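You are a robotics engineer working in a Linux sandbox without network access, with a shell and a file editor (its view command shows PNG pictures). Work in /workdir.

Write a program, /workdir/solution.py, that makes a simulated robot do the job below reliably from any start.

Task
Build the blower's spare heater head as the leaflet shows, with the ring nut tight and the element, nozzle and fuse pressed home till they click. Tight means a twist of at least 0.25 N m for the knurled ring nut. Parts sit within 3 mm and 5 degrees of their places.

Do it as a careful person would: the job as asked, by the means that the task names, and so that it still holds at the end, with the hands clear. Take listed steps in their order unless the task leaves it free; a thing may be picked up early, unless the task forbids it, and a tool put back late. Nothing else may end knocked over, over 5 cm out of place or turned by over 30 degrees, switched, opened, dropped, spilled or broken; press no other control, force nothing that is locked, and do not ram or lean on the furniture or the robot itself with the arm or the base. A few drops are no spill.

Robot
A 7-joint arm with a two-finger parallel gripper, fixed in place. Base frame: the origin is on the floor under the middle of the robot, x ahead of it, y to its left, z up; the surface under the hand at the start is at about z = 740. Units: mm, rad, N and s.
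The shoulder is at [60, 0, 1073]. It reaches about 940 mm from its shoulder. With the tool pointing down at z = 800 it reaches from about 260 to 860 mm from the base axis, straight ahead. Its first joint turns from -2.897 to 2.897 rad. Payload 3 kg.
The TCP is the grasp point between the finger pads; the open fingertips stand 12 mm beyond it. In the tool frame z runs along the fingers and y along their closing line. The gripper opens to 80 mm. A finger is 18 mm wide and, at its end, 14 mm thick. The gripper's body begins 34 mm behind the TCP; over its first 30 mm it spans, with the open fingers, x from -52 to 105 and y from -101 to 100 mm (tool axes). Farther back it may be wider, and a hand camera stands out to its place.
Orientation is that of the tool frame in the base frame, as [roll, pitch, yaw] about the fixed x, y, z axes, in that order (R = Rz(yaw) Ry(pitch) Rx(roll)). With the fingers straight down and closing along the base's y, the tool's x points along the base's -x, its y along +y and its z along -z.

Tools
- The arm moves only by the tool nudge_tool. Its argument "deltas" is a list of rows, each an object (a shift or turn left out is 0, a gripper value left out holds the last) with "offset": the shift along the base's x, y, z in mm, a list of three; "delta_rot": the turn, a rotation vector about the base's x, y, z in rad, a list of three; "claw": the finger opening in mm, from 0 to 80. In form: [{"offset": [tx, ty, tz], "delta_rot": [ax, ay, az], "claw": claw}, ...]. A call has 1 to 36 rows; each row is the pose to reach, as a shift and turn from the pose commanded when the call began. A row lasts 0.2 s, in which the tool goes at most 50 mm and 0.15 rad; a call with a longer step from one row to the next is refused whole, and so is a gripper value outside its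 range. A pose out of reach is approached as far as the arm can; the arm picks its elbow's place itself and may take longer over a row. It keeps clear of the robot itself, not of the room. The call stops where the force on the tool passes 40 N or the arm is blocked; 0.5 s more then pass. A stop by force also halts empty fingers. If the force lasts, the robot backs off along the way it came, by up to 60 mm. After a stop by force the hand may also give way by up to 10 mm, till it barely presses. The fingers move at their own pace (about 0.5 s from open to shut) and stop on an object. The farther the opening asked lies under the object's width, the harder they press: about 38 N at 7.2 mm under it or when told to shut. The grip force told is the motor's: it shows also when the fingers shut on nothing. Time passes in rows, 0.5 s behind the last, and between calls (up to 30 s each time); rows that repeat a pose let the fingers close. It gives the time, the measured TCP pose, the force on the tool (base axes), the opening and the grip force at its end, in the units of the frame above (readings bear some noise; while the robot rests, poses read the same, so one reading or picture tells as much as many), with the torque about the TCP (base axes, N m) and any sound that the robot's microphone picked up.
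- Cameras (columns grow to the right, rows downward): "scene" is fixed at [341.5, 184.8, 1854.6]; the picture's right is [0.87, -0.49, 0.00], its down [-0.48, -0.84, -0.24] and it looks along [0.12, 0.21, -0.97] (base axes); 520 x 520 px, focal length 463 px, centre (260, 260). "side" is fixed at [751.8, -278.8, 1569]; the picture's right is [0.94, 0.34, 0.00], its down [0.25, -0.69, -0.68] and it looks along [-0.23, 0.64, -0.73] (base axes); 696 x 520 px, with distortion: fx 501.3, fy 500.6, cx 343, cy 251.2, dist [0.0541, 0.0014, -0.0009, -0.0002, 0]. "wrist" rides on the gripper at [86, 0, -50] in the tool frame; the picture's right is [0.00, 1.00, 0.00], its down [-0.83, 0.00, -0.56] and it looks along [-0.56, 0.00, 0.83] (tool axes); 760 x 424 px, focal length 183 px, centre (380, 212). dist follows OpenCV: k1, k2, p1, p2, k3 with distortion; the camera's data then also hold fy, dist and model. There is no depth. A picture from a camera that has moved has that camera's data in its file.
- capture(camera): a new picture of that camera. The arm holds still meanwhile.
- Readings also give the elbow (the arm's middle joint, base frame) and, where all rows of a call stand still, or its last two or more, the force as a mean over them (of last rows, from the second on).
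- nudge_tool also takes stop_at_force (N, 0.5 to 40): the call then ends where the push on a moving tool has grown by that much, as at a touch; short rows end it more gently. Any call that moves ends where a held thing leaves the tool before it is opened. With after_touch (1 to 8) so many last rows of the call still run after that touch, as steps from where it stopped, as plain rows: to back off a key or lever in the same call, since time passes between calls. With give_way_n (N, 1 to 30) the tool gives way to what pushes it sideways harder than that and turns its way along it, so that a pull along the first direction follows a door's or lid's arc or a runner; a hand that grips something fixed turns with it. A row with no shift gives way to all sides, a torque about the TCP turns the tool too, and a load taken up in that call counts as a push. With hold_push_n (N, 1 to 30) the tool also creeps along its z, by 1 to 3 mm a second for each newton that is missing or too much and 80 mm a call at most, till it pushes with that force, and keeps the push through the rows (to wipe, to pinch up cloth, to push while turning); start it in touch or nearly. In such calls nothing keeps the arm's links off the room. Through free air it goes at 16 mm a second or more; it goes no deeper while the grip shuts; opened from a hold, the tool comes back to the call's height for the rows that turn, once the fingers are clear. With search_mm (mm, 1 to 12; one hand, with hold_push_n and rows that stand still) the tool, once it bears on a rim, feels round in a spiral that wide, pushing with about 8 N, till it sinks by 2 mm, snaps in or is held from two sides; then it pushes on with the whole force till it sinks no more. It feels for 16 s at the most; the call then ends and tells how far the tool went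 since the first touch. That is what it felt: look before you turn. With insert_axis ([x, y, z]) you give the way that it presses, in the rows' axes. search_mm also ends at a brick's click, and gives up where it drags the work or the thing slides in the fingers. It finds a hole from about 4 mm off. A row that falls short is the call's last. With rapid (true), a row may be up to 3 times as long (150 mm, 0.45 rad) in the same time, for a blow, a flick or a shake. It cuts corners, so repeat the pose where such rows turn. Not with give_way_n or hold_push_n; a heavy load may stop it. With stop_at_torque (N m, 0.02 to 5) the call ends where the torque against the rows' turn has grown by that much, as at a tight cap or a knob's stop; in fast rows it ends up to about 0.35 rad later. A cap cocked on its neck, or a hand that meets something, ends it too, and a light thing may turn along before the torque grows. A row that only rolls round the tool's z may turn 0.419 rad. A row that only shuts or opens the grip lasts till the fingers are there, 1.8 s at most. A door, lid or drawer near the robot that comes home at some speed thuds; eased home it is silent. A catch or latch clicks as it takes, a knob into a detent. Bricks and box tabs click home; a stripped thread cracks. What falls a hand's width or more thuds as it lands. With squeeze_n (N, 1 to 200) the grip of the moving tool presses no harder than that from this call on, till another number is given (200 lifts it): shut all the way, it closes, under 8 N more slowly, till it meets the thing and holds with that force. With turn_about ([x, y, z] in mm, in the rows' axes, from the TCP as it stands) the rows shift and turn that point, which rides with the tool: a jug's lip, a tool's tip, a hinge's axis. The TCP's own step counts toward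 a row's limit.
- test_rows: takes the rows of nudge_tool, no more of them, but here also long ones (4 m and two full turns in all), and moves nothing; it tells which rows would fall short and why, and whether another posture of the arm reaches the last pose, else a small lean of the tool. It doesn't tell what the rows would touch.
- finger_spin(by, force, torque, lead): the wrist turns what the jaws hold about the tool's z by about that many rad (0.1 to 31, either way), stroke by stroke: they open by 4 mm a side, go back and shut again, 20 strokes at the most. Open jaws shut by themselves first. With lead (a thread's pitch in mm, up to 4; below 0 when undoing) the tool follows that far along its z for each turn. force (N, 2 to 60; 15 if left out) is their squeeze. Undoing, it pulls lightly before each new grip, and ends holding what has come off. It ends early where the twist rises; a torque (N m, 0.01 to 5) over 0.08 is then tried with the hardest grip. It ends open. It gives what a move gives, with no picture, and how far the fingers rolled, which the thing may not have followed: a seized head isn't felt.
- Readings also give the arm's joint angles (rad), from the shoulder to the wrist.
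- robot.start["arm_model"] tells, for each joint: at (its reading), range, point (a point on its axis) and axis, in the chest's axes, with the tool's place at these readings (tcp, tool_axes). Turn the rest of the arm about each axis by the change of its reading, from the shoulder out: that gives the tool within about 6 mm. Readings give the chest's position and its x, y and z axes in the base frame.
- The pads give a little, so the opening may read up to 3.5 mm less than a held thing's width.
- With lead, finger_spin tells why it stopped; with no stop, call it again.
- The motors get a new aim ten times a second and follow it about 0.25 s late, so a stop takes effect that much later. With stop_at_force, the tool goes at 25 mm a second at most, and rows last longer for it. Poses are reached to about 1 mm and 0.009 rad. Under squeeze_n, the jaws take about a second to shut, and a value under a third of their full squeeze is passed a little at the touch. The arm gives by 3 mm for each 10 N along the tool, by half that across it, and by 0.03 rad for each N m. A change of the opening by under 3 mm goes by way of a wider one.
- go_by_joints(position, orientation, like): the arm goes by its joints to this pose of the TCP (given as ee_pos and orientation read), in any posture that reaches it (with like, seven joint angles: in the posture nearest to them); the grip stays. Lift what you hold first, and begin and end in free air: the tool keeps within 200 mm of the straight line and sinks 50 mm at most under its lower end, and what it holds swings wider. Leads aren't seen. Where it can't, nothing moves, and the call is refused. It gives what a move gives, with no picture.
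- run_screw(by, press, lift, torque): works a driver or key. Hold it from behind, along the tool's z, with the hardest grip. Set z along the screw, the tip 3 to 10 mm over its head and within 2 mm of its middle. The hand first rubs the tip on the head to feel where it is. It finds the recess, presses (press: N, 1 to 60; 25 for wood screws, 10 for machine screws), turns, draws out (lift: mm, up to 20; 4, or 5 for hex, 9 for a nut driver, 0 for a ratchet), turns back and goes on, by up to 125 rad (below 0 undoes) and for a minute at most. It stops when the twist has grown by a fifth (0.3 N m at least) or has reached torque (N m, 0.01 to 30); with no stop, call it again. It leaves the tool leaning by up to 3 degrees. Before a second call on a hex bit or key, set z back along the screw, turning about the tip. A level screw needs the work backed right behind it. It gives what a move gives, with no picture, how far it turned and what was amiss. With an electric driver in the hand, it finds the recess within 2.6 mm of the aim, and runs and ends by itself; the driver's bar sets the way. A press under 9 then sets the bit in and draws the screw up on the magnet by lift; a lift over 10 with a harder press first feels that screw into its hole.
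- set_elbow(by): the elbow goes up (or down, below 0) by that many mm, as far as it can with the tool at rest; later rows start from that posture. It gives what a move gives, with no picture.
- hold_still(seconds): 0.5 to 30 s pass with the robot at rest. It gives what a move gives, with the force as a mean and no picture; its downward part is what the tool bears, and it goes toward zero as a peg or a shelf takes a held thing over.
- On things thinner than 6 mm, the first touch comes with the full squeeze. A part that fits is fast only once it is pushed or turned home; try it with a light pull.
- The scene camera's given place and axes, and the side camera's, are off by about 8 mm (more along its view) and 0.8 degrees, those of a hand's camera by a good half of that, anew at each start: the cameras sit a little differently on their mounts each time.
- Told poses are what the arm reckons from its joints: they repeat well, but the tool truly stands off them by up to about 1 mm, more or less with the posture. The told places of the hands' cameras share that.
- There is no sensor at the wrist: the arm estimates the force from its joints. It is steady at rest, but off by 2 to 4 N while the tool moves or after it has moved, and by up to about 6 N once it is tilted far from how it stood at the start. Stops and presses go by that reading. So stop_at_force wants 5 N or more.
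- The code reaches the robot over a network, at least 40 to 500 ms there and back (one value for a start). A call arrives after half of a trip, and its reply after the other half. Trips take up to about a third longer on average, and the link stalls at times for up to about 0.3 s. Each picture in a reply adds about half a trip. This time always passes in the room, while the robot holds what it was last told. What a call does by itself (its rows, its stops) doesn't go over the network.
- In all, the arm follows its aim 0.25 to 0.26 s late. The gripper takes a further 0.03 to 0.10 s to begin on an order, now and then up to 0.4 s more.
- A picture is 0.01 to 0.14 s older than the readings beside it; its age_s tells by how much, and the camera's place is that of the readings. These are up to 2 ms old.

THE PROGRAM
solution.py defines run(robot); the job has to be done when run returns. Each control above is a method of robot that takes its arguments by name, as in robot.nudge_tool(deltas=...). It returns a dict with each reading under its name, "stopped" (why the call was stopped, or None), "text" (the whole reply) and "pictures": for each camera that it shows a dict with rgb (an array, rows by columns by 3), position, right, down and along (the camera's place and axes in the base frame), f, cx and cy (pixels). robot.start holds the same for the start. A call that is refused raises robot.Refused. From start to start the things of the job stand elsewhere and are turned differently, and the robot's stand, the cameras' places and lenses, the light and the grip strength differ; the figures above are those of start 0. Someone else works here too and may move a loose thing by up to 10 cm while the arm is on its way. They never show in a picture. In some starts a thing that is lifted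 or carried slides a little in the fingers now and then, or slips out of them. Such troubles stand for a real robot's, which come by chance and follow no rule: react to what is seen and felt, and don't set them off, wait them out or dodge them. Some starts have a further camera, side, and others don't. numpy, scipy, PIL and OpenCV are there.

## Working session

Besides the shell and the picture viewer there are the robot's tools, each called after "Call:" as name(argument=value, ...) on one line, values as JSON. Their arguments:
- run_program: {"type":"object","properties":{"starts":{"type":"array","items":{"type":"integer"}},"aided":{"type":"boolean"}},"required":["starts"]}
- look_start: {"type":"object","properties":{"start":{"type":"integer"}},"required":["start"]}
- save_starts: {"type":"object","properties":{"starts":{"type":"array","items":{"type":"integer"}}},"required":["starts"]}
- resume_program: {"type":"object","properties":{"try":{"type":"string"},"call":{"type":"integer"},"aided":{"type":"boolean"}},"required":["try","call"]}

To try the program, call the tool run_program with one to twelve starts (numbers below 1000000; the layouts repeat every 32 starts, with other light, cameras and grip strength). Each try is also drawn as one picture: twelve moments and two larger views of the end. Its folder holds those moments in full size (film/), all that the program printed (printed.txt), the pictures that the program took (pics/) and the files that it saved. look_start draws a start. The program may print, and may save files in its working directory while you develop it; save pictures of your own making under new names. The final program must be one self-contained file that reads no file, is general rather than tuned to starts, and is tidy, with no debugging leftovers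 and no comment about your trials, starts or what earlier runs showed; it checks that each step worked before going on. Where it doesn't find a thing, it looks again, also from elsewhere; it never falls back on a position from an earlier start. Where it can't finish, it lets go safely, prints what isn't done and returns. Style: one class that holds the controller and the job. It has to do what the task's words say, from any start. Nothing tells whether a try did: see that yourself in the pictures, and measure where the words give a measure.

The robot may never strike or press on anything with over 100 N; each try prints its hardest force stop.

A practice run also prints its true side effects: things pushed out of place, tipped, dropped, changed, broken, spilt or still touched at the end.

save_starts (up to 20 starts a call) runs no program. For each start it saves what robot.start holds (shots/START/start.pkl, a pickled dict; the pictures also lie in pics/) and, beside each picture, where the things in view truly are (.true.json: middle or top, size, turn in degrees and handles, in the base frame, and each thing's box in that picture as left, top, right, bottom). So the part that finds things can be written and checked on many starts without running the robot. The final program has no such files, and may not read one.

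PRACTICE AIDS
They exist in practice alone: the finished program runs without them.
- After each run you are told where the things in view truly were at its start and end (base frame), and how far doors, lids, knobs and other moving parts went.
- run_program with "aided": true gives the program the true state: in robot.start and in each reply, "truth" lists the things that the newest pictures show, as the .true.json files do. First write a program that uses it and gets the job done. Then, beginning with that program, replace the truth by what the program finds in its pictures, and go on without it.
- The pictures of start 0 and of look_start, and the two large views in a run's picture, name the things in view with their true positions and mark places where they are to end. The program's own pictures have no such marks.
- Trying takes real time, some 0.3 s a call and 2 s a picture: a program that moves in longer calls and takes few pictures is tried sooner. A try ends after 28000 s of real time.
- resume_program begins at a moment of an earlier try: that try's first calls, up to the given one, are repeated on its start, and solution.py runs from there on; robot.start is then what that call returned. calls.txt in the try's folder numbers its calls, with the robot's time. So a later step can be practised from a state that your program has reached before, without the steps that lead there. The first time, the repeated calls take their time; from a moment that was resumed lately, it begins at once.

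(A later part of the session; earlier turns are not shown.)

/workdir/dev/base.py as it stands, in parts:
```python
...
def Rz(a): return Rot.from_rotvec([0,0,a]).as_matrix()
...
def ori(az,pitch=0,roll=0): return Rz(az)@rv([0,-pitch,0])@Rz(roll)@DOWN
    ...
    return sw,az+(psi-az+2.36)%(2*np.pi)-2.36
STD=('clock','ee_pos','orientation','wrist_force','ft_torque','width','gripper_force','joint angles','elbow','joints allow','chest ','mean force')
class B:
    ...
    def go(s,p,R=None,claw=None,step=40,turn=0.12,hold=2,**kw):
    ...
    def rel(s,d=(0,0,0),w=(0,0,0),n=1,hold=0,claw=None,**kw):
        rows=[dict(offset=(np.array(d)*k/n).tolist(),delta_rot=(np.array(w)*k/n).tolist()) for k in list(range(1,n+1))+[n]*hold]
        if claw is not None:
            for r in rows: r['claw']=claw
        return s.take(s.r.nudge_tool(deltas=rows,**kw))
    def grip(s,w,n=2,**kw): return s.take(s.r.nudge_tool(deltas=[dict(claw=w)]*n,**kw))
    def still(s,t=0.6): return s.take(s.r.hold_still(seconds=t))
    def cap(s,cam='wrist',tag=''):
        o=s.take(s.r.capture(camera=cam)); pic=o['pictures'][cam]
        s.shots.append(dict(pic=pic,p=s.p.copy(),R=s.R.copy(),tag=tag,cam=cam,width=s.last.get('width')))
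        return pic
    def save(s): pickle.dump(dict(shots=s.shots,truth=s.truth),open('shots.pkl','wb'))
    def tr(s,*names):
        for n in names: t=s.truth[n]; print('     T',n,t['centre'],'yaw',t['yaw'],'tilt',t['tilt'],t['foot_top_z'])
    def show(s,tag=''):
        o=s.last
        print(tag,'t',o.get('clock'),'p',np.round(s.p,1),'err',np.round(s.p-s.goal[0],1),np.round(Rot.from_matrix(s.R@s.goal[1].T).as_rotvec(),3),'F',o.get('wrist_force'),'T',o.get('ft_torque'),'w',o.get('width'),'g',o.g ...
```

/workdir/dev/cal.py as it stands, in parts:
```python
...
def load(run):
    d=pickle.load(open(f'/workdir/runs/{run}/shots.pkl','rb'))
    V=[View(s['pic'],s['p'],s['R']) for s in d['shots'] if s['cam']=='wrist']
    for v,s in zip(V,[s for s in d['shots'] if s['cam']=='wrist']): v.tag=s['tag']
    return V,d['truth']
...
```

View /workdir/v/a.png

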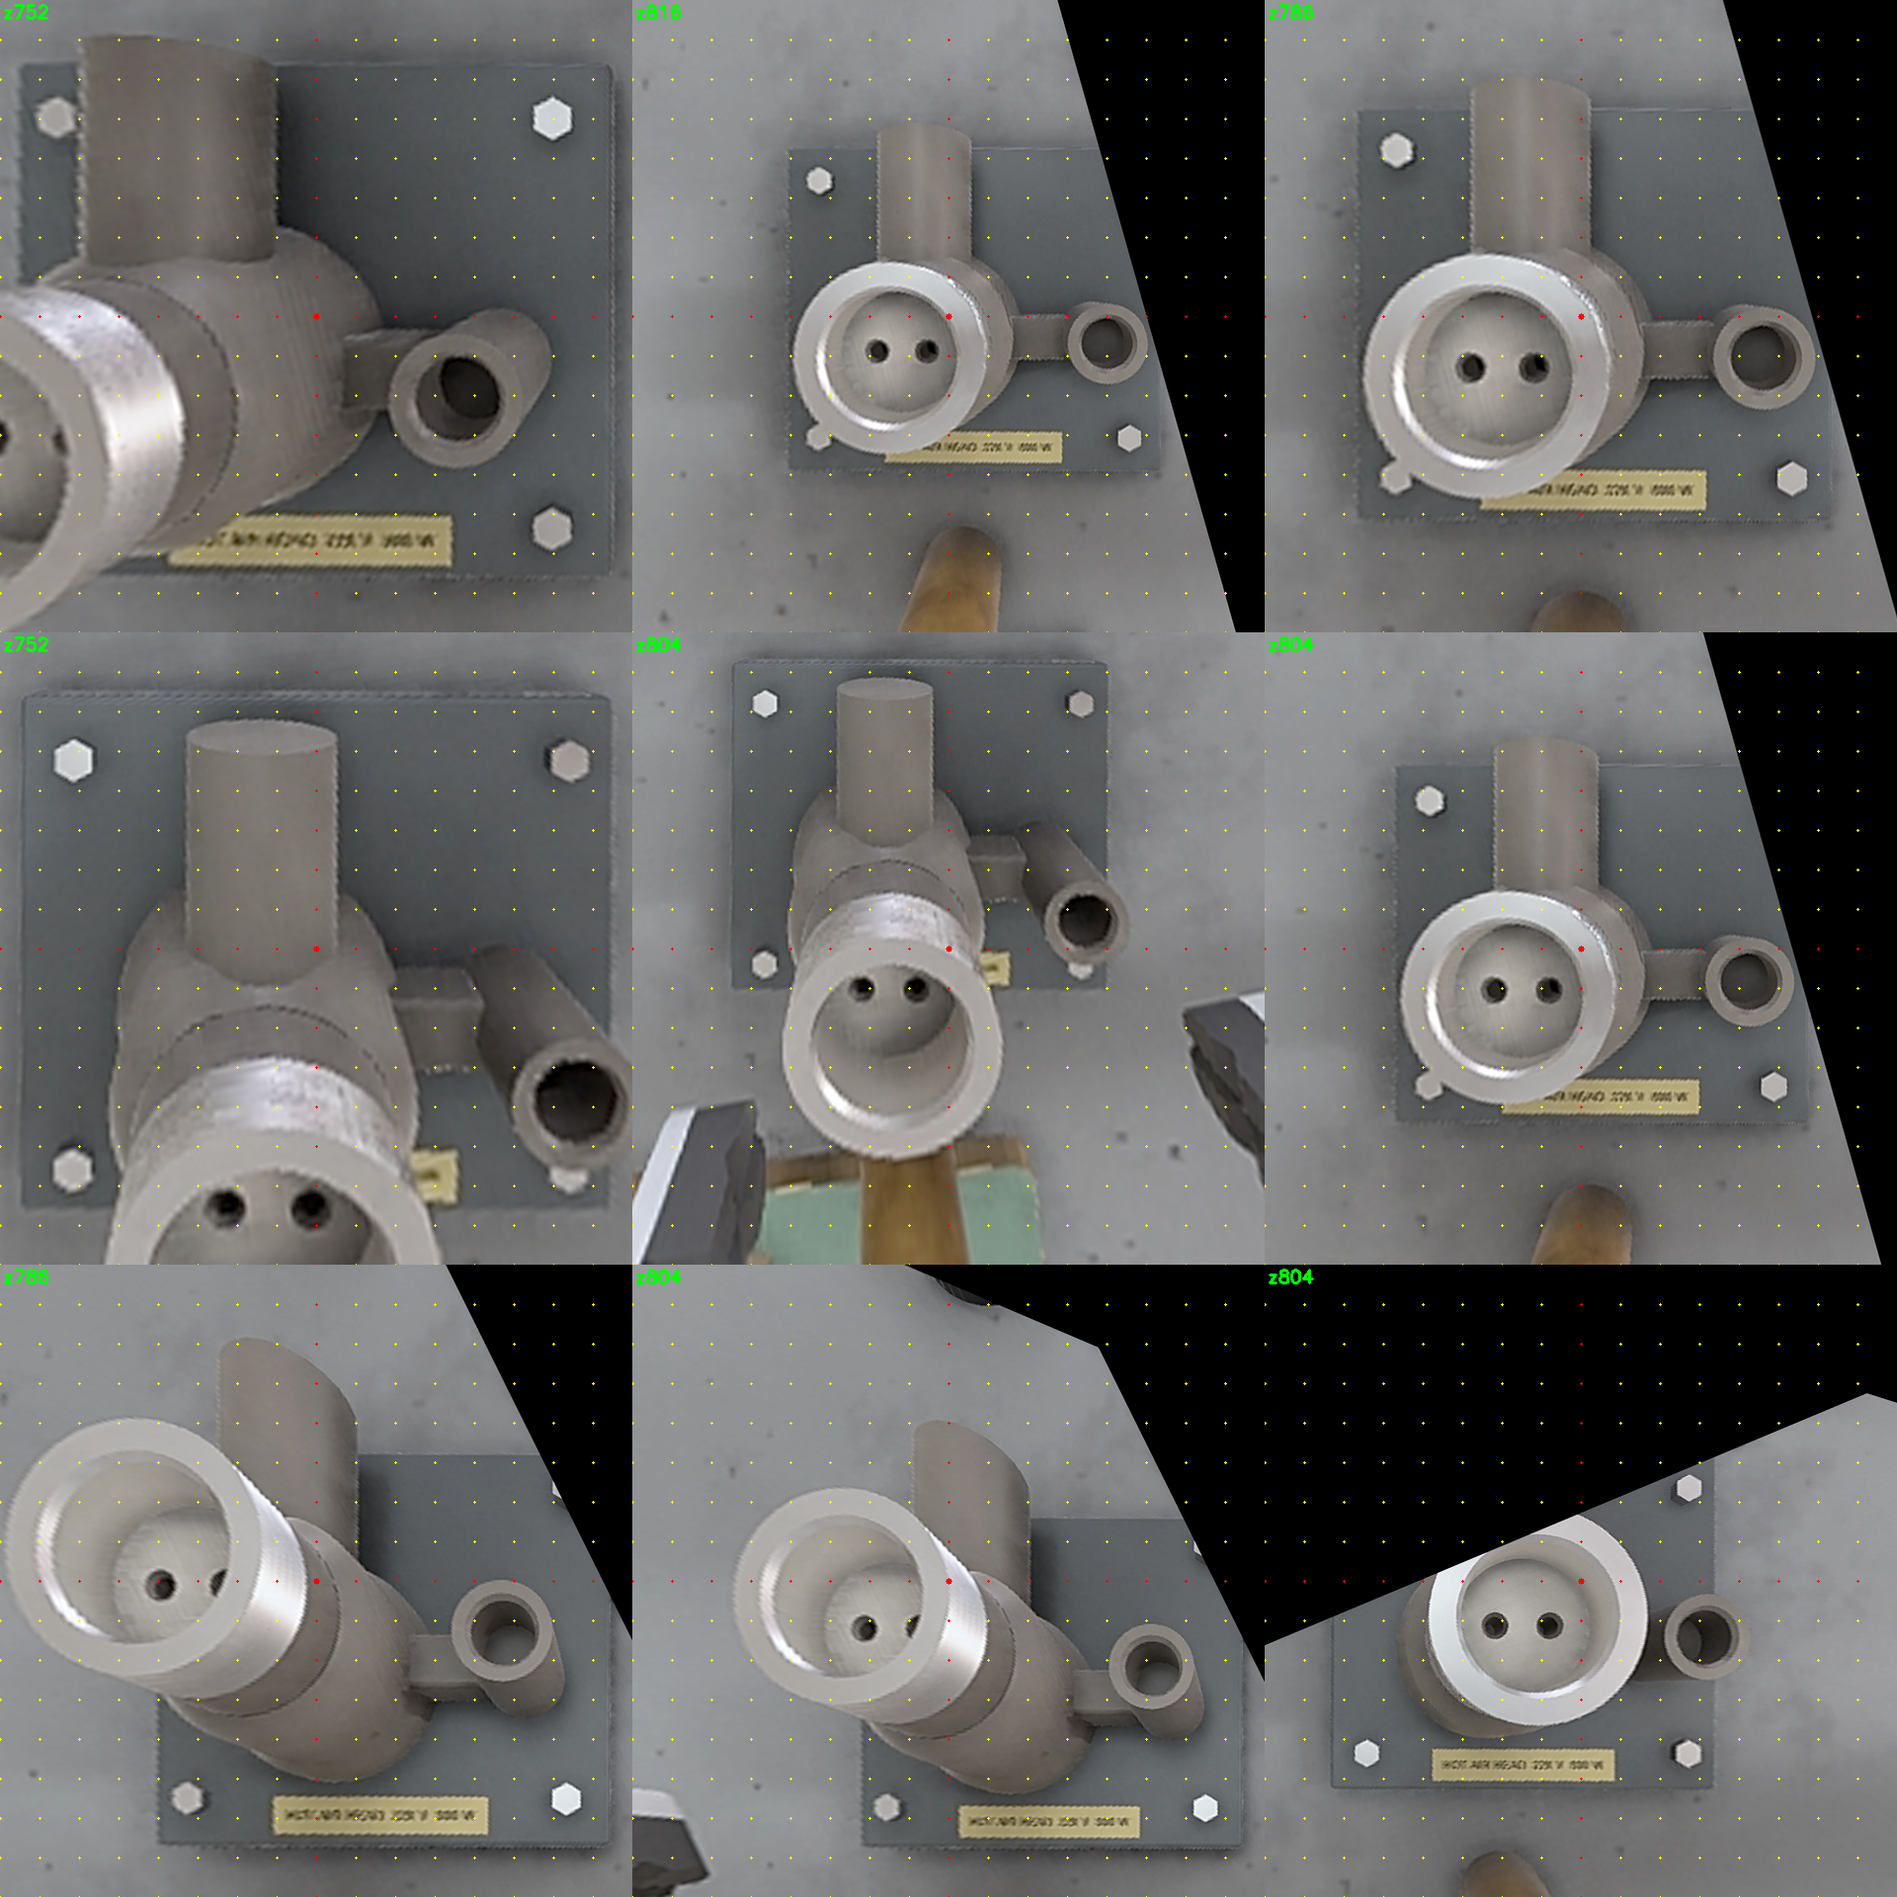

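```bash
cd /workdir; sed -i "s/'mean force')/'mean force','stops so far')/" dev/base.py; cat > dev/e4.py <<'E'
def run(robot):
    b=B(robot); T=b.truth
    def tower():
        return np.array(T['housing']['centre'])+Rz(np.radians(T['housing']['yaw']))@[-15,-10,0]
    def pick(n,z,psi,op):
        c=T[n]['centre']
        b.go([b.p[0],b.p[1],max(b.p[2],980)],hold=0)
        b.go([c[0],c[1],980],ori(psi),claw=op,hold=0); b.go([c[0],c[1],z+40]);b.go([c[0],c[1],z],ori(psi),step=15); b.show('at '+n)
        b.grip(0); b.show('gripped'); b.cap(tag=n+' gripped'); b.tr(n)
        b.rel([0,0,40],n=4); b.go([c[0],c[1],1020]); b.show('lifted'); b.tr(n)
    def down(n,z,psi,push,drop=40):
        H=tower()
        b.go([H[0],H[1],1020],ori(psi),hold=0); b.go([H[0],H[1],z+10],ori(psi)); b.go([H[0],H[1],z+3],ori(psi)); b.show('over'); b.cap(tag=n+' over'); b.tr(n,'housing')
        b.rel([0,0,-drop],n=8,stop_at_force=7); b.show('touch'); b.tr(n)
        if push:
            b.rel(n=10,hold_push_n=push); b.show('pushed'); b.tr(n,'housing')
        b.cap(tag=n+' in')
    def off():
        b.grip(min(80,b.last['width']+14)); b.show('open'); b.rel([0,0,60],n=3); b.cap(tag='after')
    psi=np.radians(T['element']['yaw']+90)
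    pick('element',845,psi,50)
    down('element',816+94,np.radians(T['housing']['yaw']+90+180),25)
    off(); b.tr('element')
    pick('sleeve',820,1.9,50)
    down('sleeve',911+80,0.3,0,125); off(); b.tr('sleeve')
    pick('disc',762,0.0,50)
    down('disc',911+13,0.3,0); off(); b.tr('disc')
    b.save()
E
cat dev/base.py dev/e4.py > solution.py
```

```text
(no output)
```

Call:
run_program(starts=[1], aided=true)

```text
start 1: the program ran to its end; ended at 70 s after 52 calls; force stops 0; side effects: none; picture: runs/008_start1/film.png
truly, at the start (base frame, mm): heater housing middle [549.0, 154.0, 778.0], turned -178.0 degrees; mica sleeve middle [551.0, 264.0, 785.0], turned -81.0 degrees; diffuser disc middle [533.0, 483.0, 755.0], turned 172.0 degrees; ribbed guard middle [508.0, -103.0, 800.0], turned -165.0 degrees; heating element middle [624.0, 360.0, 810.0], turned -82.0 degrees; knurled ring nut middle [589.0, -41.0, 750.0], turned 79.0 degrees; copper nozzle middle [469.0, -295.0, 766.0], turned -73.0 degrees; thermal fuse middle [474.0, 18.0, 760.0], turned -76.0 degrees
truly, at the end (base frame, mm): heater housing middle [549.0, 154.0, 778.0], turned -178.0 degrees; mica sleeve middle [590.0, 183.0, 927.0], turned -179.0 degrees; diffuser disc middle [555.0, 388.0, 755.0], turned 170.0 degrees; ribbed guard middle [508.0, -103.0, 800.0], turned -165.0 degrees; heating element middle [566.0, 166.0, 854.0], turned 2.0 degrees; knurled ring nut middle [589.0, -41.0, 750.0], turned 79.0 degrees; copper nozzle middle [469.0, -295.0, 766.0], turned -73.0 degrees; thermal fuse middle [474.0, 18.0, 760.0], turned -76.0 degrees; element board middle [572.0, 403.0, 757.0], turned -82.0 degrees; heater leaflet middle [907.0, 351.0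, 873.0], turned -85.0 degrees
53, -0.93, -0.5] w 31.6 g 33.0
     T sleeve [553.0, 265.0, 786.0] yaw -81.0 tilt 1 [740.0, 832.0]
lifted t 37.7 p [ 550.6  263.8 1019.5] err [-0.4 -0.2 -0.5] [ 0.001 -0.002 -0.   ] F [1.5, 0.0, -0.3] T [0.11, 0.27, 0.11] w 31.6 g 33.1
     T sleeve [546.0, 271.0, 968.0] yaw -79.0 tilt 5 [920.0, 1015.0]
over t 43.6 p [563.4 165.7 993.6] err [-0.2  1.2 -0.4] [ 0.003 -0.004  0.002] F [1.6, 3.1, 17.2] T [0.13, -0.06, 0.14] w 31.6 g 31.8
     T sleeve [569.0, 168.0, 942.0] yaw -172.0 tilt 2 [896.0, 988.0]
     T housing [549.0, 154.0, 778.0] yaw -178.0 tilt 0 [740.0, 816.0]
   >> ["stopped in row 1: the force on the tool changed by as much as was asked; the commanded pose now lies on the row's line, as far along as the tool got"]
touch t 45.0 p [564.  167.2 992.7] err [ 0.4  2.7 -1.3] [ 0.005 -0.009  0.006] F [0.8, 1.0, 1.5] T [-0.04, 0.03, 0.12] w 31.6 g 32.1
     T sleeve [569.0, 168.0, 942.0] yaw -173.0 tilt 0 [896.0, 987.0]
   >> ['heard: pop']
open t 46.5 p [563.9 167.2 992.6] err [ 0.3  2.7 -1.4] [ 0.006 -0.008  0.006] F [0.8, 1.3, -0.6] T [-0.1, 0.05, 0.14] w 45.5 g 0.0
     T sleeve [590.0, 186.0, 927.0] yaw -178.0 tilt 37 [877.0, 977.0]
at disc t 55.1 p [533.2 482.4 762.4] err [ 0.2 -0.6  0.4] [0.004 0.    0.001] F [-0.2, 0.5, 0.3] T [-0.06, -0.02, 0.14] w 49.6 g 0.0
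gripped t 56.4 p [533.2 482.4 762.4] err [ 0.2 -0.6  0.4] [0.004 0.    0.001] F [-0.2, 0.7, 0.2] T [-0.04, 0.0, 0.14] w 0.0 g 25.7
     T disc [555.0, 388.0, 755.0] yaw 170.0 tilt 0 [749.0, 761.0]
lifted t 60.3 p [ 532.1  483.1 1020. ] err [-0.9  0.1  0. ] [0. 0. 0.] F [-0.1, 0.0, 0.8] T [-0.02, -0.03, -0.02] w 0.0 g 25.3
     T disc [555.0, 388.0, 755.0] yaw 170.0 tilt 0 [749.0, 761.0]
over t 65.7 p [563.5 164.5 927.2] err [-0.1 -0.   0.2] [-0.001  0.004  0.004] F [0.8, -0.2, 1.3] T [0.06, 0.18, 0.2] w 0.0 g 26.0
     T disc [555.0, 388.0, 755.0] yaw 170.0 tilt 0 [749.0, 761.0]
     T housing [549.0, 154.0, 778.0] yaw -178.0 tilt 0 [740.0, 816.0]
   >> ["stopped in row 2: the force on the tool changed by as much as was asked; the commanded pose now lies on the row's line, as far along as the tool got"]
touch t 67.0 p [563.6 164.5 925.4] err [-0.  -0.  -1.6] [0.001 0.    0.004] F [0.9, 0.5, 1.6] T [0.08, 0.08, -0.04] w 0.0 g 25.6
     T disc [555.0, 388.0, 755.0] yaw 170.0 tilt 0 [749.0, 761.0]
open t 68.5 p [563.7 164.5 925.5] err [ 0.1 -0.  -1.5] [-0.    -0.    -0.005] F [0.9, 0.4, 0.7] T [0.02, 0.13, -0.04] w 13.9 g 0.0
     T disc [555.0, 388.0, 755.0] yaw 170.0 tilt 0 [749.0, 761.0]
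```

```bash
cd /workdir; cat > mont.py <<'E'
import pickle,cv2,numpy as np,sys,glob
run=sorted(glob.glob('/workdir/runs/*'))[-1] if len(sys.argv)<2 or sys.argv[1]=='-' else glob.glob(f'/workdir/runs/{sys.argv[1]}*')[0]
d=pickle.load(open(run+'/shots.pkl','rb'))
S=[s for s in d['shots'] if s['cam']=='wrist']
if len(sys.argv)>2: S=eval('S['+sys.argv[2]+']')
ims=[]
for s in S:
    im=s['pic']['rgb'][:400,220:540,::-1].copy(); cv2.putText(im,s['tag'],(3,18),0,0.55,(0,255,255),2); ims.append(im)
n=min(6,len(ims)); ims+=[ims[0]*0]*(-len(ims)%n)
cv2.imwrite('/workdir/v/a.png',np.vstack([np.hstack(ims[r:r+n]) for r in range(0,len(ims),n)]))
E
python3 mont.py; head -c 3000 runs/008*/printed.txt
```

```text
at element t 6.5 p [624.2 360.2 845.1] err [0.2 0.2 0.1] [ 0.006 -0.001  0.006] F [1.5, 0.8, -0.7] T [-0.07, 0.1, 0.11] w 49.9 g 0.0
gripped t 7.8 p [624.3 360.2 845.2] err [0.3 0.2 0.2] [ 0.006 -0.001  0.006] F [1.4, 0.7, -0.6] T [-0.04, 0.11, 0.12] w 25.2 g 32.9
     T element [624.0, 360.0, 810.0] yaw -82.0 tilt 0 [751.0, 869.0]
lifted t 11.3 p [ 623.5  360.5 1019.8] err [-0.5  0.5 -0.2] [0. 0. 0.] F [1.1, 0.8, -1.3] T [0.05, 0.05, 0.03] w 25.2 g 33.1
     T element [623.0, 360.0, 985.0] yaw -82.0 tilt 0 [926.0, 1044.0]
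over t 17.6 p [563.7 164.5 912.7] err [ 0.1 -0.  -0.3] [ 0.    -0.007 -0.001] F [0.3, 0.7, -0.8] T [-0.05, 0.1, 0.15] w 25.2 g 32.4
     T element [564.0, 163.0, 877.0] yaw 1.0 tilt 1 [818.0, 937.0]
     T housing [549.0, 154.0, 778.0] yaw -178.0 tilt 0 [740.0, 816.0]
   >> ['heard: snap', "stopped in row 7: the force on the tool changed by as much as was asked; the commanded pose now lies on the row's line, as far along as the tool got"]
touch t 19.8 p [563.3 165.2 888.6] err [ -0.3   0.7 -24.4] [ 0.002  0.    -0.   ] F [-0.3, 1.5, -1.0] T [-0.09, 0.11, 0.03] w 25.2 g 33.7
     T element [563.0, 164.0, 853.0] yaw 1.0 tilt 0 [794.0, 912.0]
pushed t 22.4 p [563.4 165.2 888.5] err [ -0.2   0.7 -24.5] [ 0.003 -0.003  0.002] F [-12.0, 1.3, 25.3] T [-0.11, 0.21, 0.09] w 25.2 g 32.9
     T element [563.0, 164.0, 853.0] yaw 1.0 tilt 0 [794.0, 912.0]
     T housing [549.0, 154.0, 778.0] yaw -178.0 tilt 0 [740.0, 816.0]
   >> ['heard: pop']
open t 24.9 p [564.3 164.7 888.6] err [  0.7   0.2 -24.4] [ 0.005  0.004 -0.002] F [0.4, 1.7, 0.6] T [-0.02, -0.01, 0.12] w 39.4 g 0.0
     T element [564.0, 164.0, 853.0] yaw 1.0 tilt 0 [794.0, 912.0]
   >> ['heard: snap']
at sleeve t 32.2 p [554.3 260.8 838.4] err [ 3.3 -3.2 18.4] [-0.072 -0.042 -0.018] F [-6.1, -8.8, 35.5] T [-2.53, -0.96, -0.44] w 50.2 g 0.1
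gripped t 34.0 p [554.5 260.8 838.3] err [ 3.5 -3.2 18.3] [-0.074 -0.045 -0.02 ] F [-6.3, -9.1, 36.0] T [-2.53, -0.93, -0.5] w 31.6 g 33.0
     T sleeve [553.0, 265.0, 786.0] yaw -81.0 tilt 1 [740.0, 832.0]
lifted t 37.7 p [ 550.6  263.8 1019.5] err [-0.4 -0.2 -0.5] [ 0.001 -0.002 -0.   ] F [1.5, 0.0, -0.3] T [0.11, 0.27, 0.11] w 31.6 g 33.1
     T sleeve [546.0, 271.0, 968.0] yaw -79.0 tilt 5 [920.0, 1015.0]
over t 43.6 p [563.4 165.7 993.6] err [-0.2  1.2 -0.4] [ 0.003 -0.004  0.002] F [1.6, 3.1, 17.2] T [0.13, -0.06, 0.14] w 31.6 g 31.8
     T sleeve [569.0, 168.0, 942.0] yaw -172.0 tilt 2 [896.0, 988.0]
     T housing [549.0, 154.0, 778.0] yaw -178.0 tilt 0 [740.0, 816.0]
   >> ["stopped in row 1: the force on the tool changed by as much as was asked; the commanded pose now lies on the row's line, as far along as the tool got"]
touch t 45.0 p [564.  167.2 992.7] err [ 0.4  2.7 -1.3] [ 0.005 -0.009  0.006] F [0.8, 1.0, 1.5] T [-0.04, 0.03, 0.12] w 31.6 g 32.1
     T sleeve [569.0, 168.0, 942.0] yaw -173.0 tilt 0 [896.0, 987.0]
   >> ['heard: pop']
open t 46.5 p [563.9 167.2 992.6] err [ 0.3  2.7 -1.4] [ 0.006 -0.008  0.006] F [0.8, 1.3, -0
```

View /workdir/v/a.png

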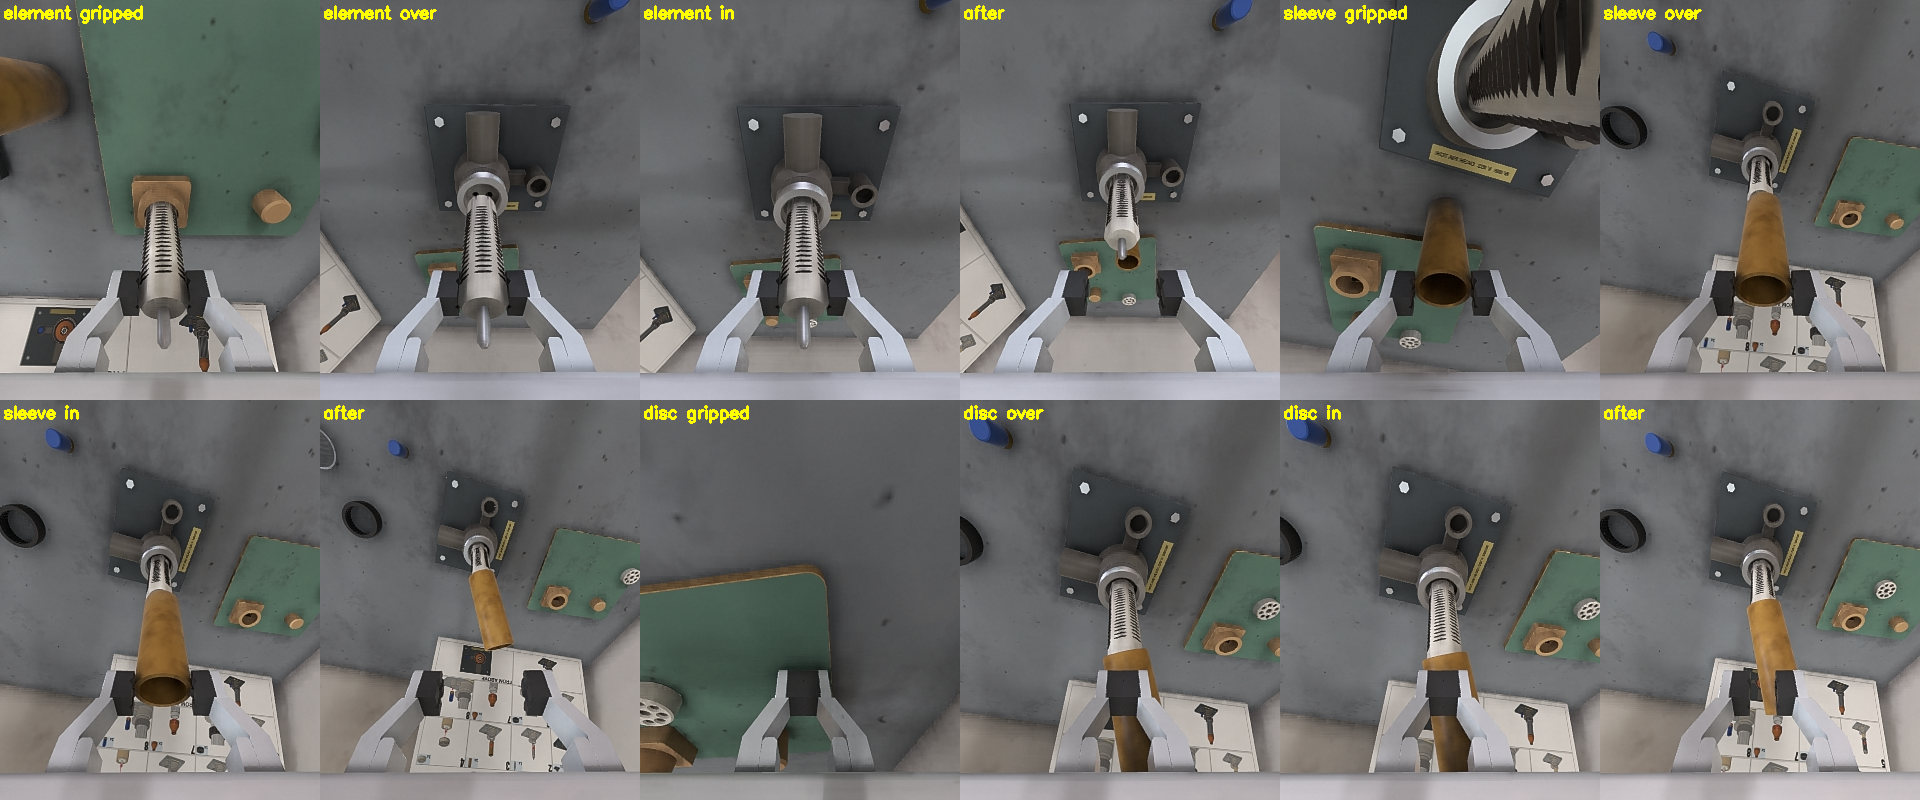

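```bash
cd /workdir; cat > dev/e5.py <<'E'
def run(robot):
    b=B(robot); T=b.truth
    def tower():
        return np.array(T['housing']['centre'])+Rz(np.radians(T['housing']['yaw']))@[-15,-10,0]
    def pick(n,z,psi,op,up=1020):
        b.go([b.p[0],b.p[1],max(b.p[2],990)],hold=0)
        c=T[n]['centre']
        b.go([c[0],c[1],990],ori(psi),claw=op,hold=0)
        for _ in range(3):
            c=T[n]['centre']; b.go([c[0],c[1],max(z+45,0)],ori(psi))
            if np.allclose(c,T[n]['centre'],atol=2): break
        b.go([c[0],c[1],z],ori(psi),step=15); b.show('at '+n)
        b.grip(0); b.show('gripped'); b.cap(tag=n+' gripped'); b.tr(n)
        b.rel([0,0,40],n=4); b.go([c[0],c[1],up]); b.show('lifted'); b.tr(n)
    def down(n,z,psi,drop=40,f=7):
        H=tower()
        b.go([H[0],H[1],b.p[2]],ori(psi),hold=0); b.go([H[0],H[1],z+10],ori(psi)); b.go([H[0],H[1],z+3],ori(psi)); b.show('over'); b.cap(tag=n+' over'); b.tr(n,'housing')
        b.rel([0,0,-drop],n=8,stop_at_force=f); b.show('touch'); b.tr(n,'element')
        b.cap(tag=n+' in')
    def off():
        b.grip(min(80,b.last['width']+14)); b.show('open'); b.rel([0,0,60],n=3); b.cap(tag='after')
    psi=np.radians(T['element']['yaw']+90)
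    pick('element',845,psi,50)
    down('element',816+94,np.radians(T['housing']['yaw']+90+180))
    b.still(1); b.show('rest')
    b.rel([0,0,1],n=1,hold=2); b.show('pull1'); b.tr('element')
    b.rel([0,0,1],n=1,hold=2); b.show('pull2'); b.tr('element')
    b.rel([0,0,-2],n=1,hold=2); b.show('back'); b.tr('element')
    off(); b.tr('element')
    pick('sleeve',820,-1.2,50)
    down('sleeve',911+80,0.3,125); off(); b.tr('sleeve')
    pick('disc',763,0.0,50)
    down('disc',911+14,0.3); off(); b.tr('disc')
    pick('guard',848,-0.2,64,1060)
    down('guard',911+108,0.3,120); off(); b.tr('guard','disc','sleeve','element')
    b.save()
E
cat dev/base.py dev/e5.py > solution.py
```

```text
(no output)
```

Call:
run_program(starts=[1], aided=true)

```text
start 1: the program ran to its end; ended at 103 s after 72 calls; force stops 0; side effects: none; picture: runs/009_start1/film.png
truly, at the start (base frame, mm): heater housing middle [549.0, 154.0, 778.0], turned -178.0 degrees; mica sleeve middle [551.0, 264.0, 785.0], turned -81.0 degrees; diffuser disc middle [533.0, 483.0, 755.0], turned 172.0 degrees; ribbed guard middle [508.0, -103.0, 800.0], turned -165.0 degrees; heating element middle [624.0, 360.0, 810.0], turned -82.0 degrees; knurled ring nut middle [589.0, -41.0, 750.0], turned 79.0 degrees; copper nozzle middle [469.0, -295.0, 766.0], turned -73.0 degrees; thermal fuse middle [474.0, 18.0, 760.0], turned -76.0 degrees
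truly, at the end (base frame, mm): heater housing middle [549.0, 154.0, 778.0], turned -178.0 degrees; mica sleeve middle [564.0, 164.0, 849.0], turned 5.0 degrees; diffuser disc middle [564.0, 165.0, 903.0], turned -172.0 degrees; ribbed guard middle [564.0, 164.0, 877.0], turned -139.0 degrees; heating element middle [563.0, 164.0, 854.0], turned 1.0 degrees; knurled ring nut middle [589.0, -41.0, 750.0], turned 79.0 degrees; copper nozzle middle [469.0, -295.0, 766.0], turned -73.0 degrees; thermal fuse middle [474.0, 18.0, 760.0], turned -76.0 degrees; element board middle [572.0, 403.0, 757.0], turned -82.0 degrees
 F [-0.5, -0.3, 0.2] T [0.11, -0.1, 0.18] w 31.0 g 33.0
     T disc [565.0, 165.0, 920.0] yaw -171.0 tilt 1 [914.0, 926.0]
     T housing [549.0, 154.0, 778.0] yaw -178.0 tilt 0 [740.0, 816.0]
   >> ["stopped in row 5: the force on the tool changed by as much as was asked; the commanded pose now lies on the row's line, as far along as the tool got"]
touch t 77.3 p [563.7 165.  910.6] err [  0.1   0.5 -17.4] [-0.006  0.001 -0.001] F [0.6, 0.0, 2.7] T [0.09, 0.09, 0.24] w 31.0 g 33.0
     T disc [564.0, 165.0, 902.0] yaw -171.0 tilt 0 [896.0, 908.0]
     T element [563.0, 164.0, 853.0] yaw 2.0 tilt 0 [794.0, 912.0]
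open t 78.8 p [563.7 165.  910.5] err [  0.1   0.5 -17.5] [-0.006  0.001 -0.001] F [1.0, 0.3, 1.2] T [0.05, 0.05, 0.25] w 44.9 g 0.1
     T disc [564.0, 165.0, 902.0] yaw -171.0 tilt 0 [896.0, 908.0]
at guard t 88.0 p [ 507.9 -102.9  848.4] err [-0.1  0.1  0.4] [-0.001  0.002  0.002] F [0.3, 0.5, 0.7] T [0.1, 0.07, 0.16] w 63.8 g 0.1
gripped t 89.3 p [ 507.7 -103.4  848.4] err [-0.3 -0.4  0.4] [ 0.002  0.002 -0.001] F [0.0, -0.4, 1.7] T [0.03, -0.09, 0.14] w 43.5 g 33.1
     T guard [508.0, -103.0, 801.0] yaw -164.0 tilt 0 [740.0, 861.0]
lifted t 93.1 p [ 508.1 -103.5 1060. ] err [ 0.1 -0.5  0. ] [ 0.001 -0.    -0.   ] F [1.0, 0.2, -1.5] T [0.0, 0.22, 0.11] w 43.5 g 32.8
     T guard [508.0, -104.0, 1013.0] yaw -164.0 tilt 1 [952.0, 1073.0]
over t 97.6 p [ 563.   164.6 1022.5] err [-0.6  0.1  0.5] [ 0.002 -0.002  0.001] F [0.2, 0.2, -1.2] T [-0.03, -0.05, 0.14] w 43.5 g 33.0
     T guard [564.0, 165.0, 975.0] yaw -136.0 tilt 0 [914.0, 1036.0]
     T housing [549.0, 154.0, 778.0] yaw -178.0 tilt 0 [740.0, 816.0]
   >> ['heard: pop', "stopped in row 3: the force on the tool changed by as much as was asked; the commanded pose now lies on the row's line, as far along as the tool got"]
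touch t 99.9 p [564.3 164.8 998.3] err [  0.7   0.3 -23.7] [ 0.002 -0.002  0.001] F [-0.3, 0.8, -1.4] T [0.18, -0.18, 0.26] w 43.5 g 32.9
     T guard [561.0, 163.0, 951.0] yaw -136.0 tilt 6 [887.0, 1015.0]
     T element [559.0, 163.0, 855.0] yaw 2.0 tilt 5 [795.0, 915.0]
open t 101.4 p [563.5 165.  999.1] err [ -0.1   0.5 -22.9] [ 0.002 -0.002  0.001] F [-0.2, 0.8, -0.4] T [0.13, -0.07, 0.25] w 57.4 g 0.0
     T guard [564.0, 164.0, 877.0] yaw -139.0 tilt 0 [816.0, 937.0]
     T disc [564.0, 165.0, 903.0] yaw -172.0 tilt 0 [897.0, 909.0]
     T sleeve [564.0, 164.0, 849.0] yaw 5.0 tilt 0 [804.0, 895.0]
     T element [563.0, 164.0, 854.0] yaw 1.0 tilt 0 [795.0, 913.0]
```

```bash
cd /workdir; python3 mont.py; head -c 3800 runs/009*/printed.txt
```

```text
at element t 6.5 p [624.3 359.1 845.6] err [ 0.3 -0.9  0.6] [ 0.002 -0.003  0.002] F [1.3, 0.9, -0.7] T [-0.1, 0.09, 0.1] w 49.9 g 0.0
gripped t 7.8 p [624.3 359.1 845.6] err [ 0.3 -0.9  0.6] [ 0.002 -0.003  0.002] F [1.3, 1.0, -0.5] T [-0.05, 0.09, 0.11] w 25.2 g 32.9
     T element [624.0, 359.0, 810.0] yaw -82.0 tilt 1 [751.0, 869.0]
lifted t 11.3 p [ 623.7  360.4 1020.2] err [-0.3  0.4  0.2] [0. 0. 0.] F [1.2, 0.9, -1.4] T [0.03, 0.07, 0.05] w 25.2 g 33.1
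     T element [623.0, 360.0, 985.0] yaw -82.0 tilt 1 [926.0, 1044.0]
over t 17.5 p [564.  164.6 913.4] err [0.4 0.1 0.4] [-0.005  0.001  0.002] F [0.2, 0.4, -1.3] T [-0.03, 0.1, 0.15] w 25.2 g 32.4
     T element [563.0, 163.0, 878.0] yaw 2.0 tilt 1 [819.0, 937.0]
     T housing [549.0, 154.0, 778.0] yaw -178.0 tilt 0 [740.0, 816.0]
   >> ['heard: snap', "stopped in row 7: the force on the tool changed by as much as was asked; the commanded pose now lies on the row's line, as far along as the tool got"]
touch t 19.7 p [563.3 165.4 888.4] err [ -0.3   0.9 -24.6] [-0.002  0.     0.004] F [-3.7, 1.0, 0.3] T [0.08, 0.02, 0.13] w 25.2 g 33.7
     T element [563.0, 164.0, 853.0] yaw 2.0 tilt 0 [794.0, 912.0]
     T element [563.0, 164.0, 853.0] yaw 2.0 tilt 0 [794.0, 912.0]
rest t 21.6 p [563.3 165.4 888.4] err [ -0.3   0.9 -24.6] [-0.002  0.     0.004] F [-3.0, 1.2, -0.6] T [0.1, -0.02, 0.08] w 25.2 g 33.2
pull1 t 22.8 p [563.3 165.3 888.4] err [ -0.3   0.8 -24.6] [-0.002  0.     0.004] F [-1.4, 3.9, -3.2] T [0.08, -0.03, 0.03] w 25.2 g 32.7
     T element [563.0, 164.0, 853.0] yaw 2.0 tilt 0 [794.0, 912.0]
pull2 t 24.1 p [563.3 165.4 888.4] err [ -0.3   0.9 -24.6] [-0.003  0.     0.004] F [-1.9, 2.1, -6.1] T [0.1, -0.08, 0.05] w 25.2 g 33.0
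     T element [563.0, 164.0, 853.0] yaw 2.0 tilt 0 [794.0, 912.0]
back t 25.3 p [563.3 165.3 888.4] err [ -0.3   0.8 -24.6] [-0.002  0.     0.004] F [-2.4, 4.0, -1.9] T [0.11, 0.0, 0.03] w 25.2 g 33.4
     T element [563.0, 164.0, 853.0] yaw 2.0 tilt 0 [794.0, 912.0]
open t 26.8 p [563.3 165.4 888.5] err [ -0.3   0.9 -24.5] [-0.003  0.     0.004] F [0.6, 0.8, 0.3] T [0.0, -0.04, -0.02] w 39.4 g 0.0
     T element [563.0, 164.0, 853.0] yaw 2.0 tilt 0 [794.0, 912.0]
at sleeve t 38.5 p [551.1 263.4 820.4] err [ 0.1 -0.6  0.4] [-0.004  0.002 -0.001] F [1.5, 0.3, 1.5] T [-0.13, 0.19, 0.19] w 50.2 g 0.0
gripped t 39.7 p [551.1 263.4 820.5] err [ 0.1 -0.6  0.5] [-0.004  0.002 -0.001] F [1.7, 0.1, 1.6] T [-0.09, 0.17, 0.19] w 31.9 g 32.6
     T sleeve [551.0, 264.0, 785.0] yaw -81.0 tilt 0 [740.0, 831.0]
lifted t 43.4 p [ 551.4  264.8 1020.2] err [0.4 0.8 0.2] [0. 0. 0.] F [0.3, 0.4, -0.6] T [-0.08, -0.01, 0.08] w 31.9 g 32.7
     T sleeve [551.0, 265.0, 985.0] yaw -81.0 tilt 0 [940.0, 1031.0]
over t 49.2 p [563.8 164.8 993.8] err [ 0.2  0.3 -0.2] [-0.001  0.002 -0.001] F [1.3, 0.7, 0.0] T [0.01, 0.14, 0.03] w 31.9 g 33.0
     T sleeve [563.0, 164.0, 959.0] yaw 5.0 tilt 0 [913.0, 1004.0]
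     T housing [549.0, 154.0, 778.0] yaw -178.0 tilt 0 [740.0, 816.0]
   >> ["stopped in row 8: the force on the tool changed by as much as was asked; the commanded pose now lies on the row's line, as far along as the tool got"]
touch t 54.8 p [564.3 164.9 884.4] err [   0.7    0.4 -109.6] [-0.002 -0.    -0.001] F [0.1, 0.6, 0.4] T [-0.02, -0.03, 0.18] w 31.9 g 32.9
     T sleeve [563.0, 164.0, 850.0] yaw 4.0 tilt 0 [804.0, 895.0]
     T element [563.0, 164.0, 853.0] yaw 2.0 tilt 0 [794.0, 912.0]
open t 56.3 p [564.3 164.9 884.4] err [   0.7    0.4 -109.6] [-0.002 -0.    -0.001] F [0.0, 0.6, -0.1] T [0.01, 0.03, 0.16] w 46.1 g 0.0
     T sleeve [563.0, 164.0, 849.0] yaw 4.0 tilt 0 [804.0, 895.0]
at disc t 64.8 p [532.6 482.5 763.4] err [-0.4 -0.5  0.4] [0.005 0.    0.   ] F [-0.2, 0.7, 0.9] T [0.05, -0.08, 0.25] w 49.9 g 0.1
gripped t 66.1 p [532.6 482.6 763.4] err 
```

View /workdir/v/a.png

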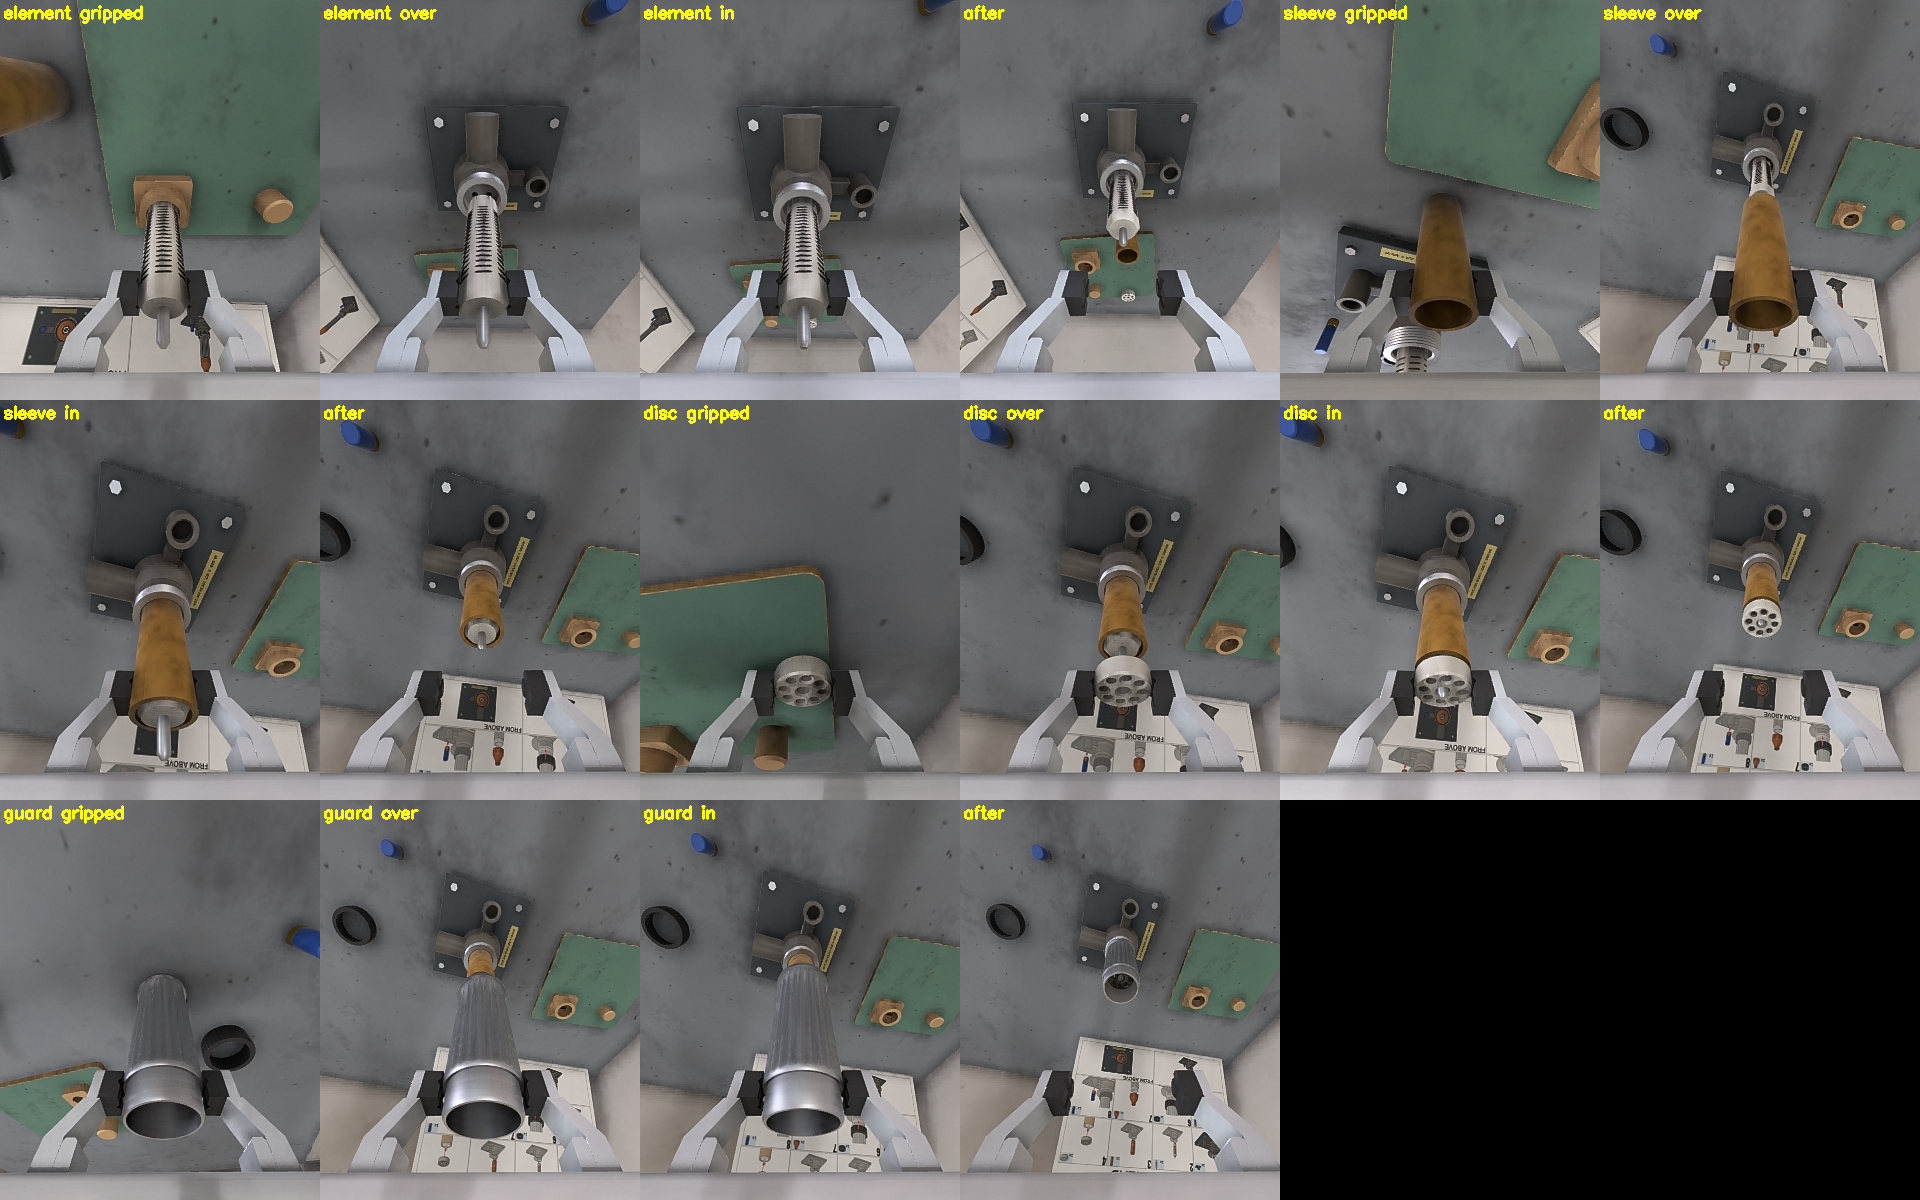

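```bash
cd /workdir; tail -22 runs/009*/calls.txt | tr '\n' ';'; cat > dev/e6.py <<'E'
def run(robot):
    b=B(robot); T=b.truth
    def tip(): return b.p+b.R[:,2]*108.4
    def sh(t): print(t,'tip',tip().round(2),'p',b.p,'F',b.last['wrist_force'],'T',b.last['ft_torque'],[(n,T[n]['centre'],T[n]['tilt']) for n in ('guard','element')])
    sh('0')
    for d in ([0.3,0,0],[0.3,0,0],[0.3,0,0],[-0.3,0,0],[-0.3,0,0],[-0.3,0,0],[0,0.5,0],[0,0.5,0],[0,-.5,0],[0,-.5,0]):
        b.rel(d,hold=1); sh(str(d))
    for k in range(9):
        b.rel([0,0,-3],n=3,stop_at_force=5); sh('dn')
    for k in range(6):
        b.rel([0,0,-14],n=5,stop_at_force=5); sh('dn')
    b.grip(60); sh('open'); b.rel([0,0,50],n=2); sh('up'); b.cap(tag='guard')
    b.save()
E
cat dev/base.py dev/e6.py > solution.py
```

```text
51 77.3 s nudge_tool;52 77.5 s capture;53 78.8 s nudge_tool;54 80.1 s nudge_tool;55 80.2 s capture;56 81.2 s nudge_tool;57 84.0 s nudge_tool;58 85.6 s nudge_tool;59 88.0 s nudge_tool;60 89.3 s nudge_tool;61 89.5 s capture;62 91.0 s nudge_tool;63 93.1 s nudge_tool;64 95.1 s nudge_tool;65 96.4 s nudge_tool;66 97.6 s nudge_tool;67 97.8 s capture;68 99.9 s nudge_tool;69 100.1 s capture;70 101.4 s nudge_tool;71 102.6 s nudge_tool;72 102.8 s capture;
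```

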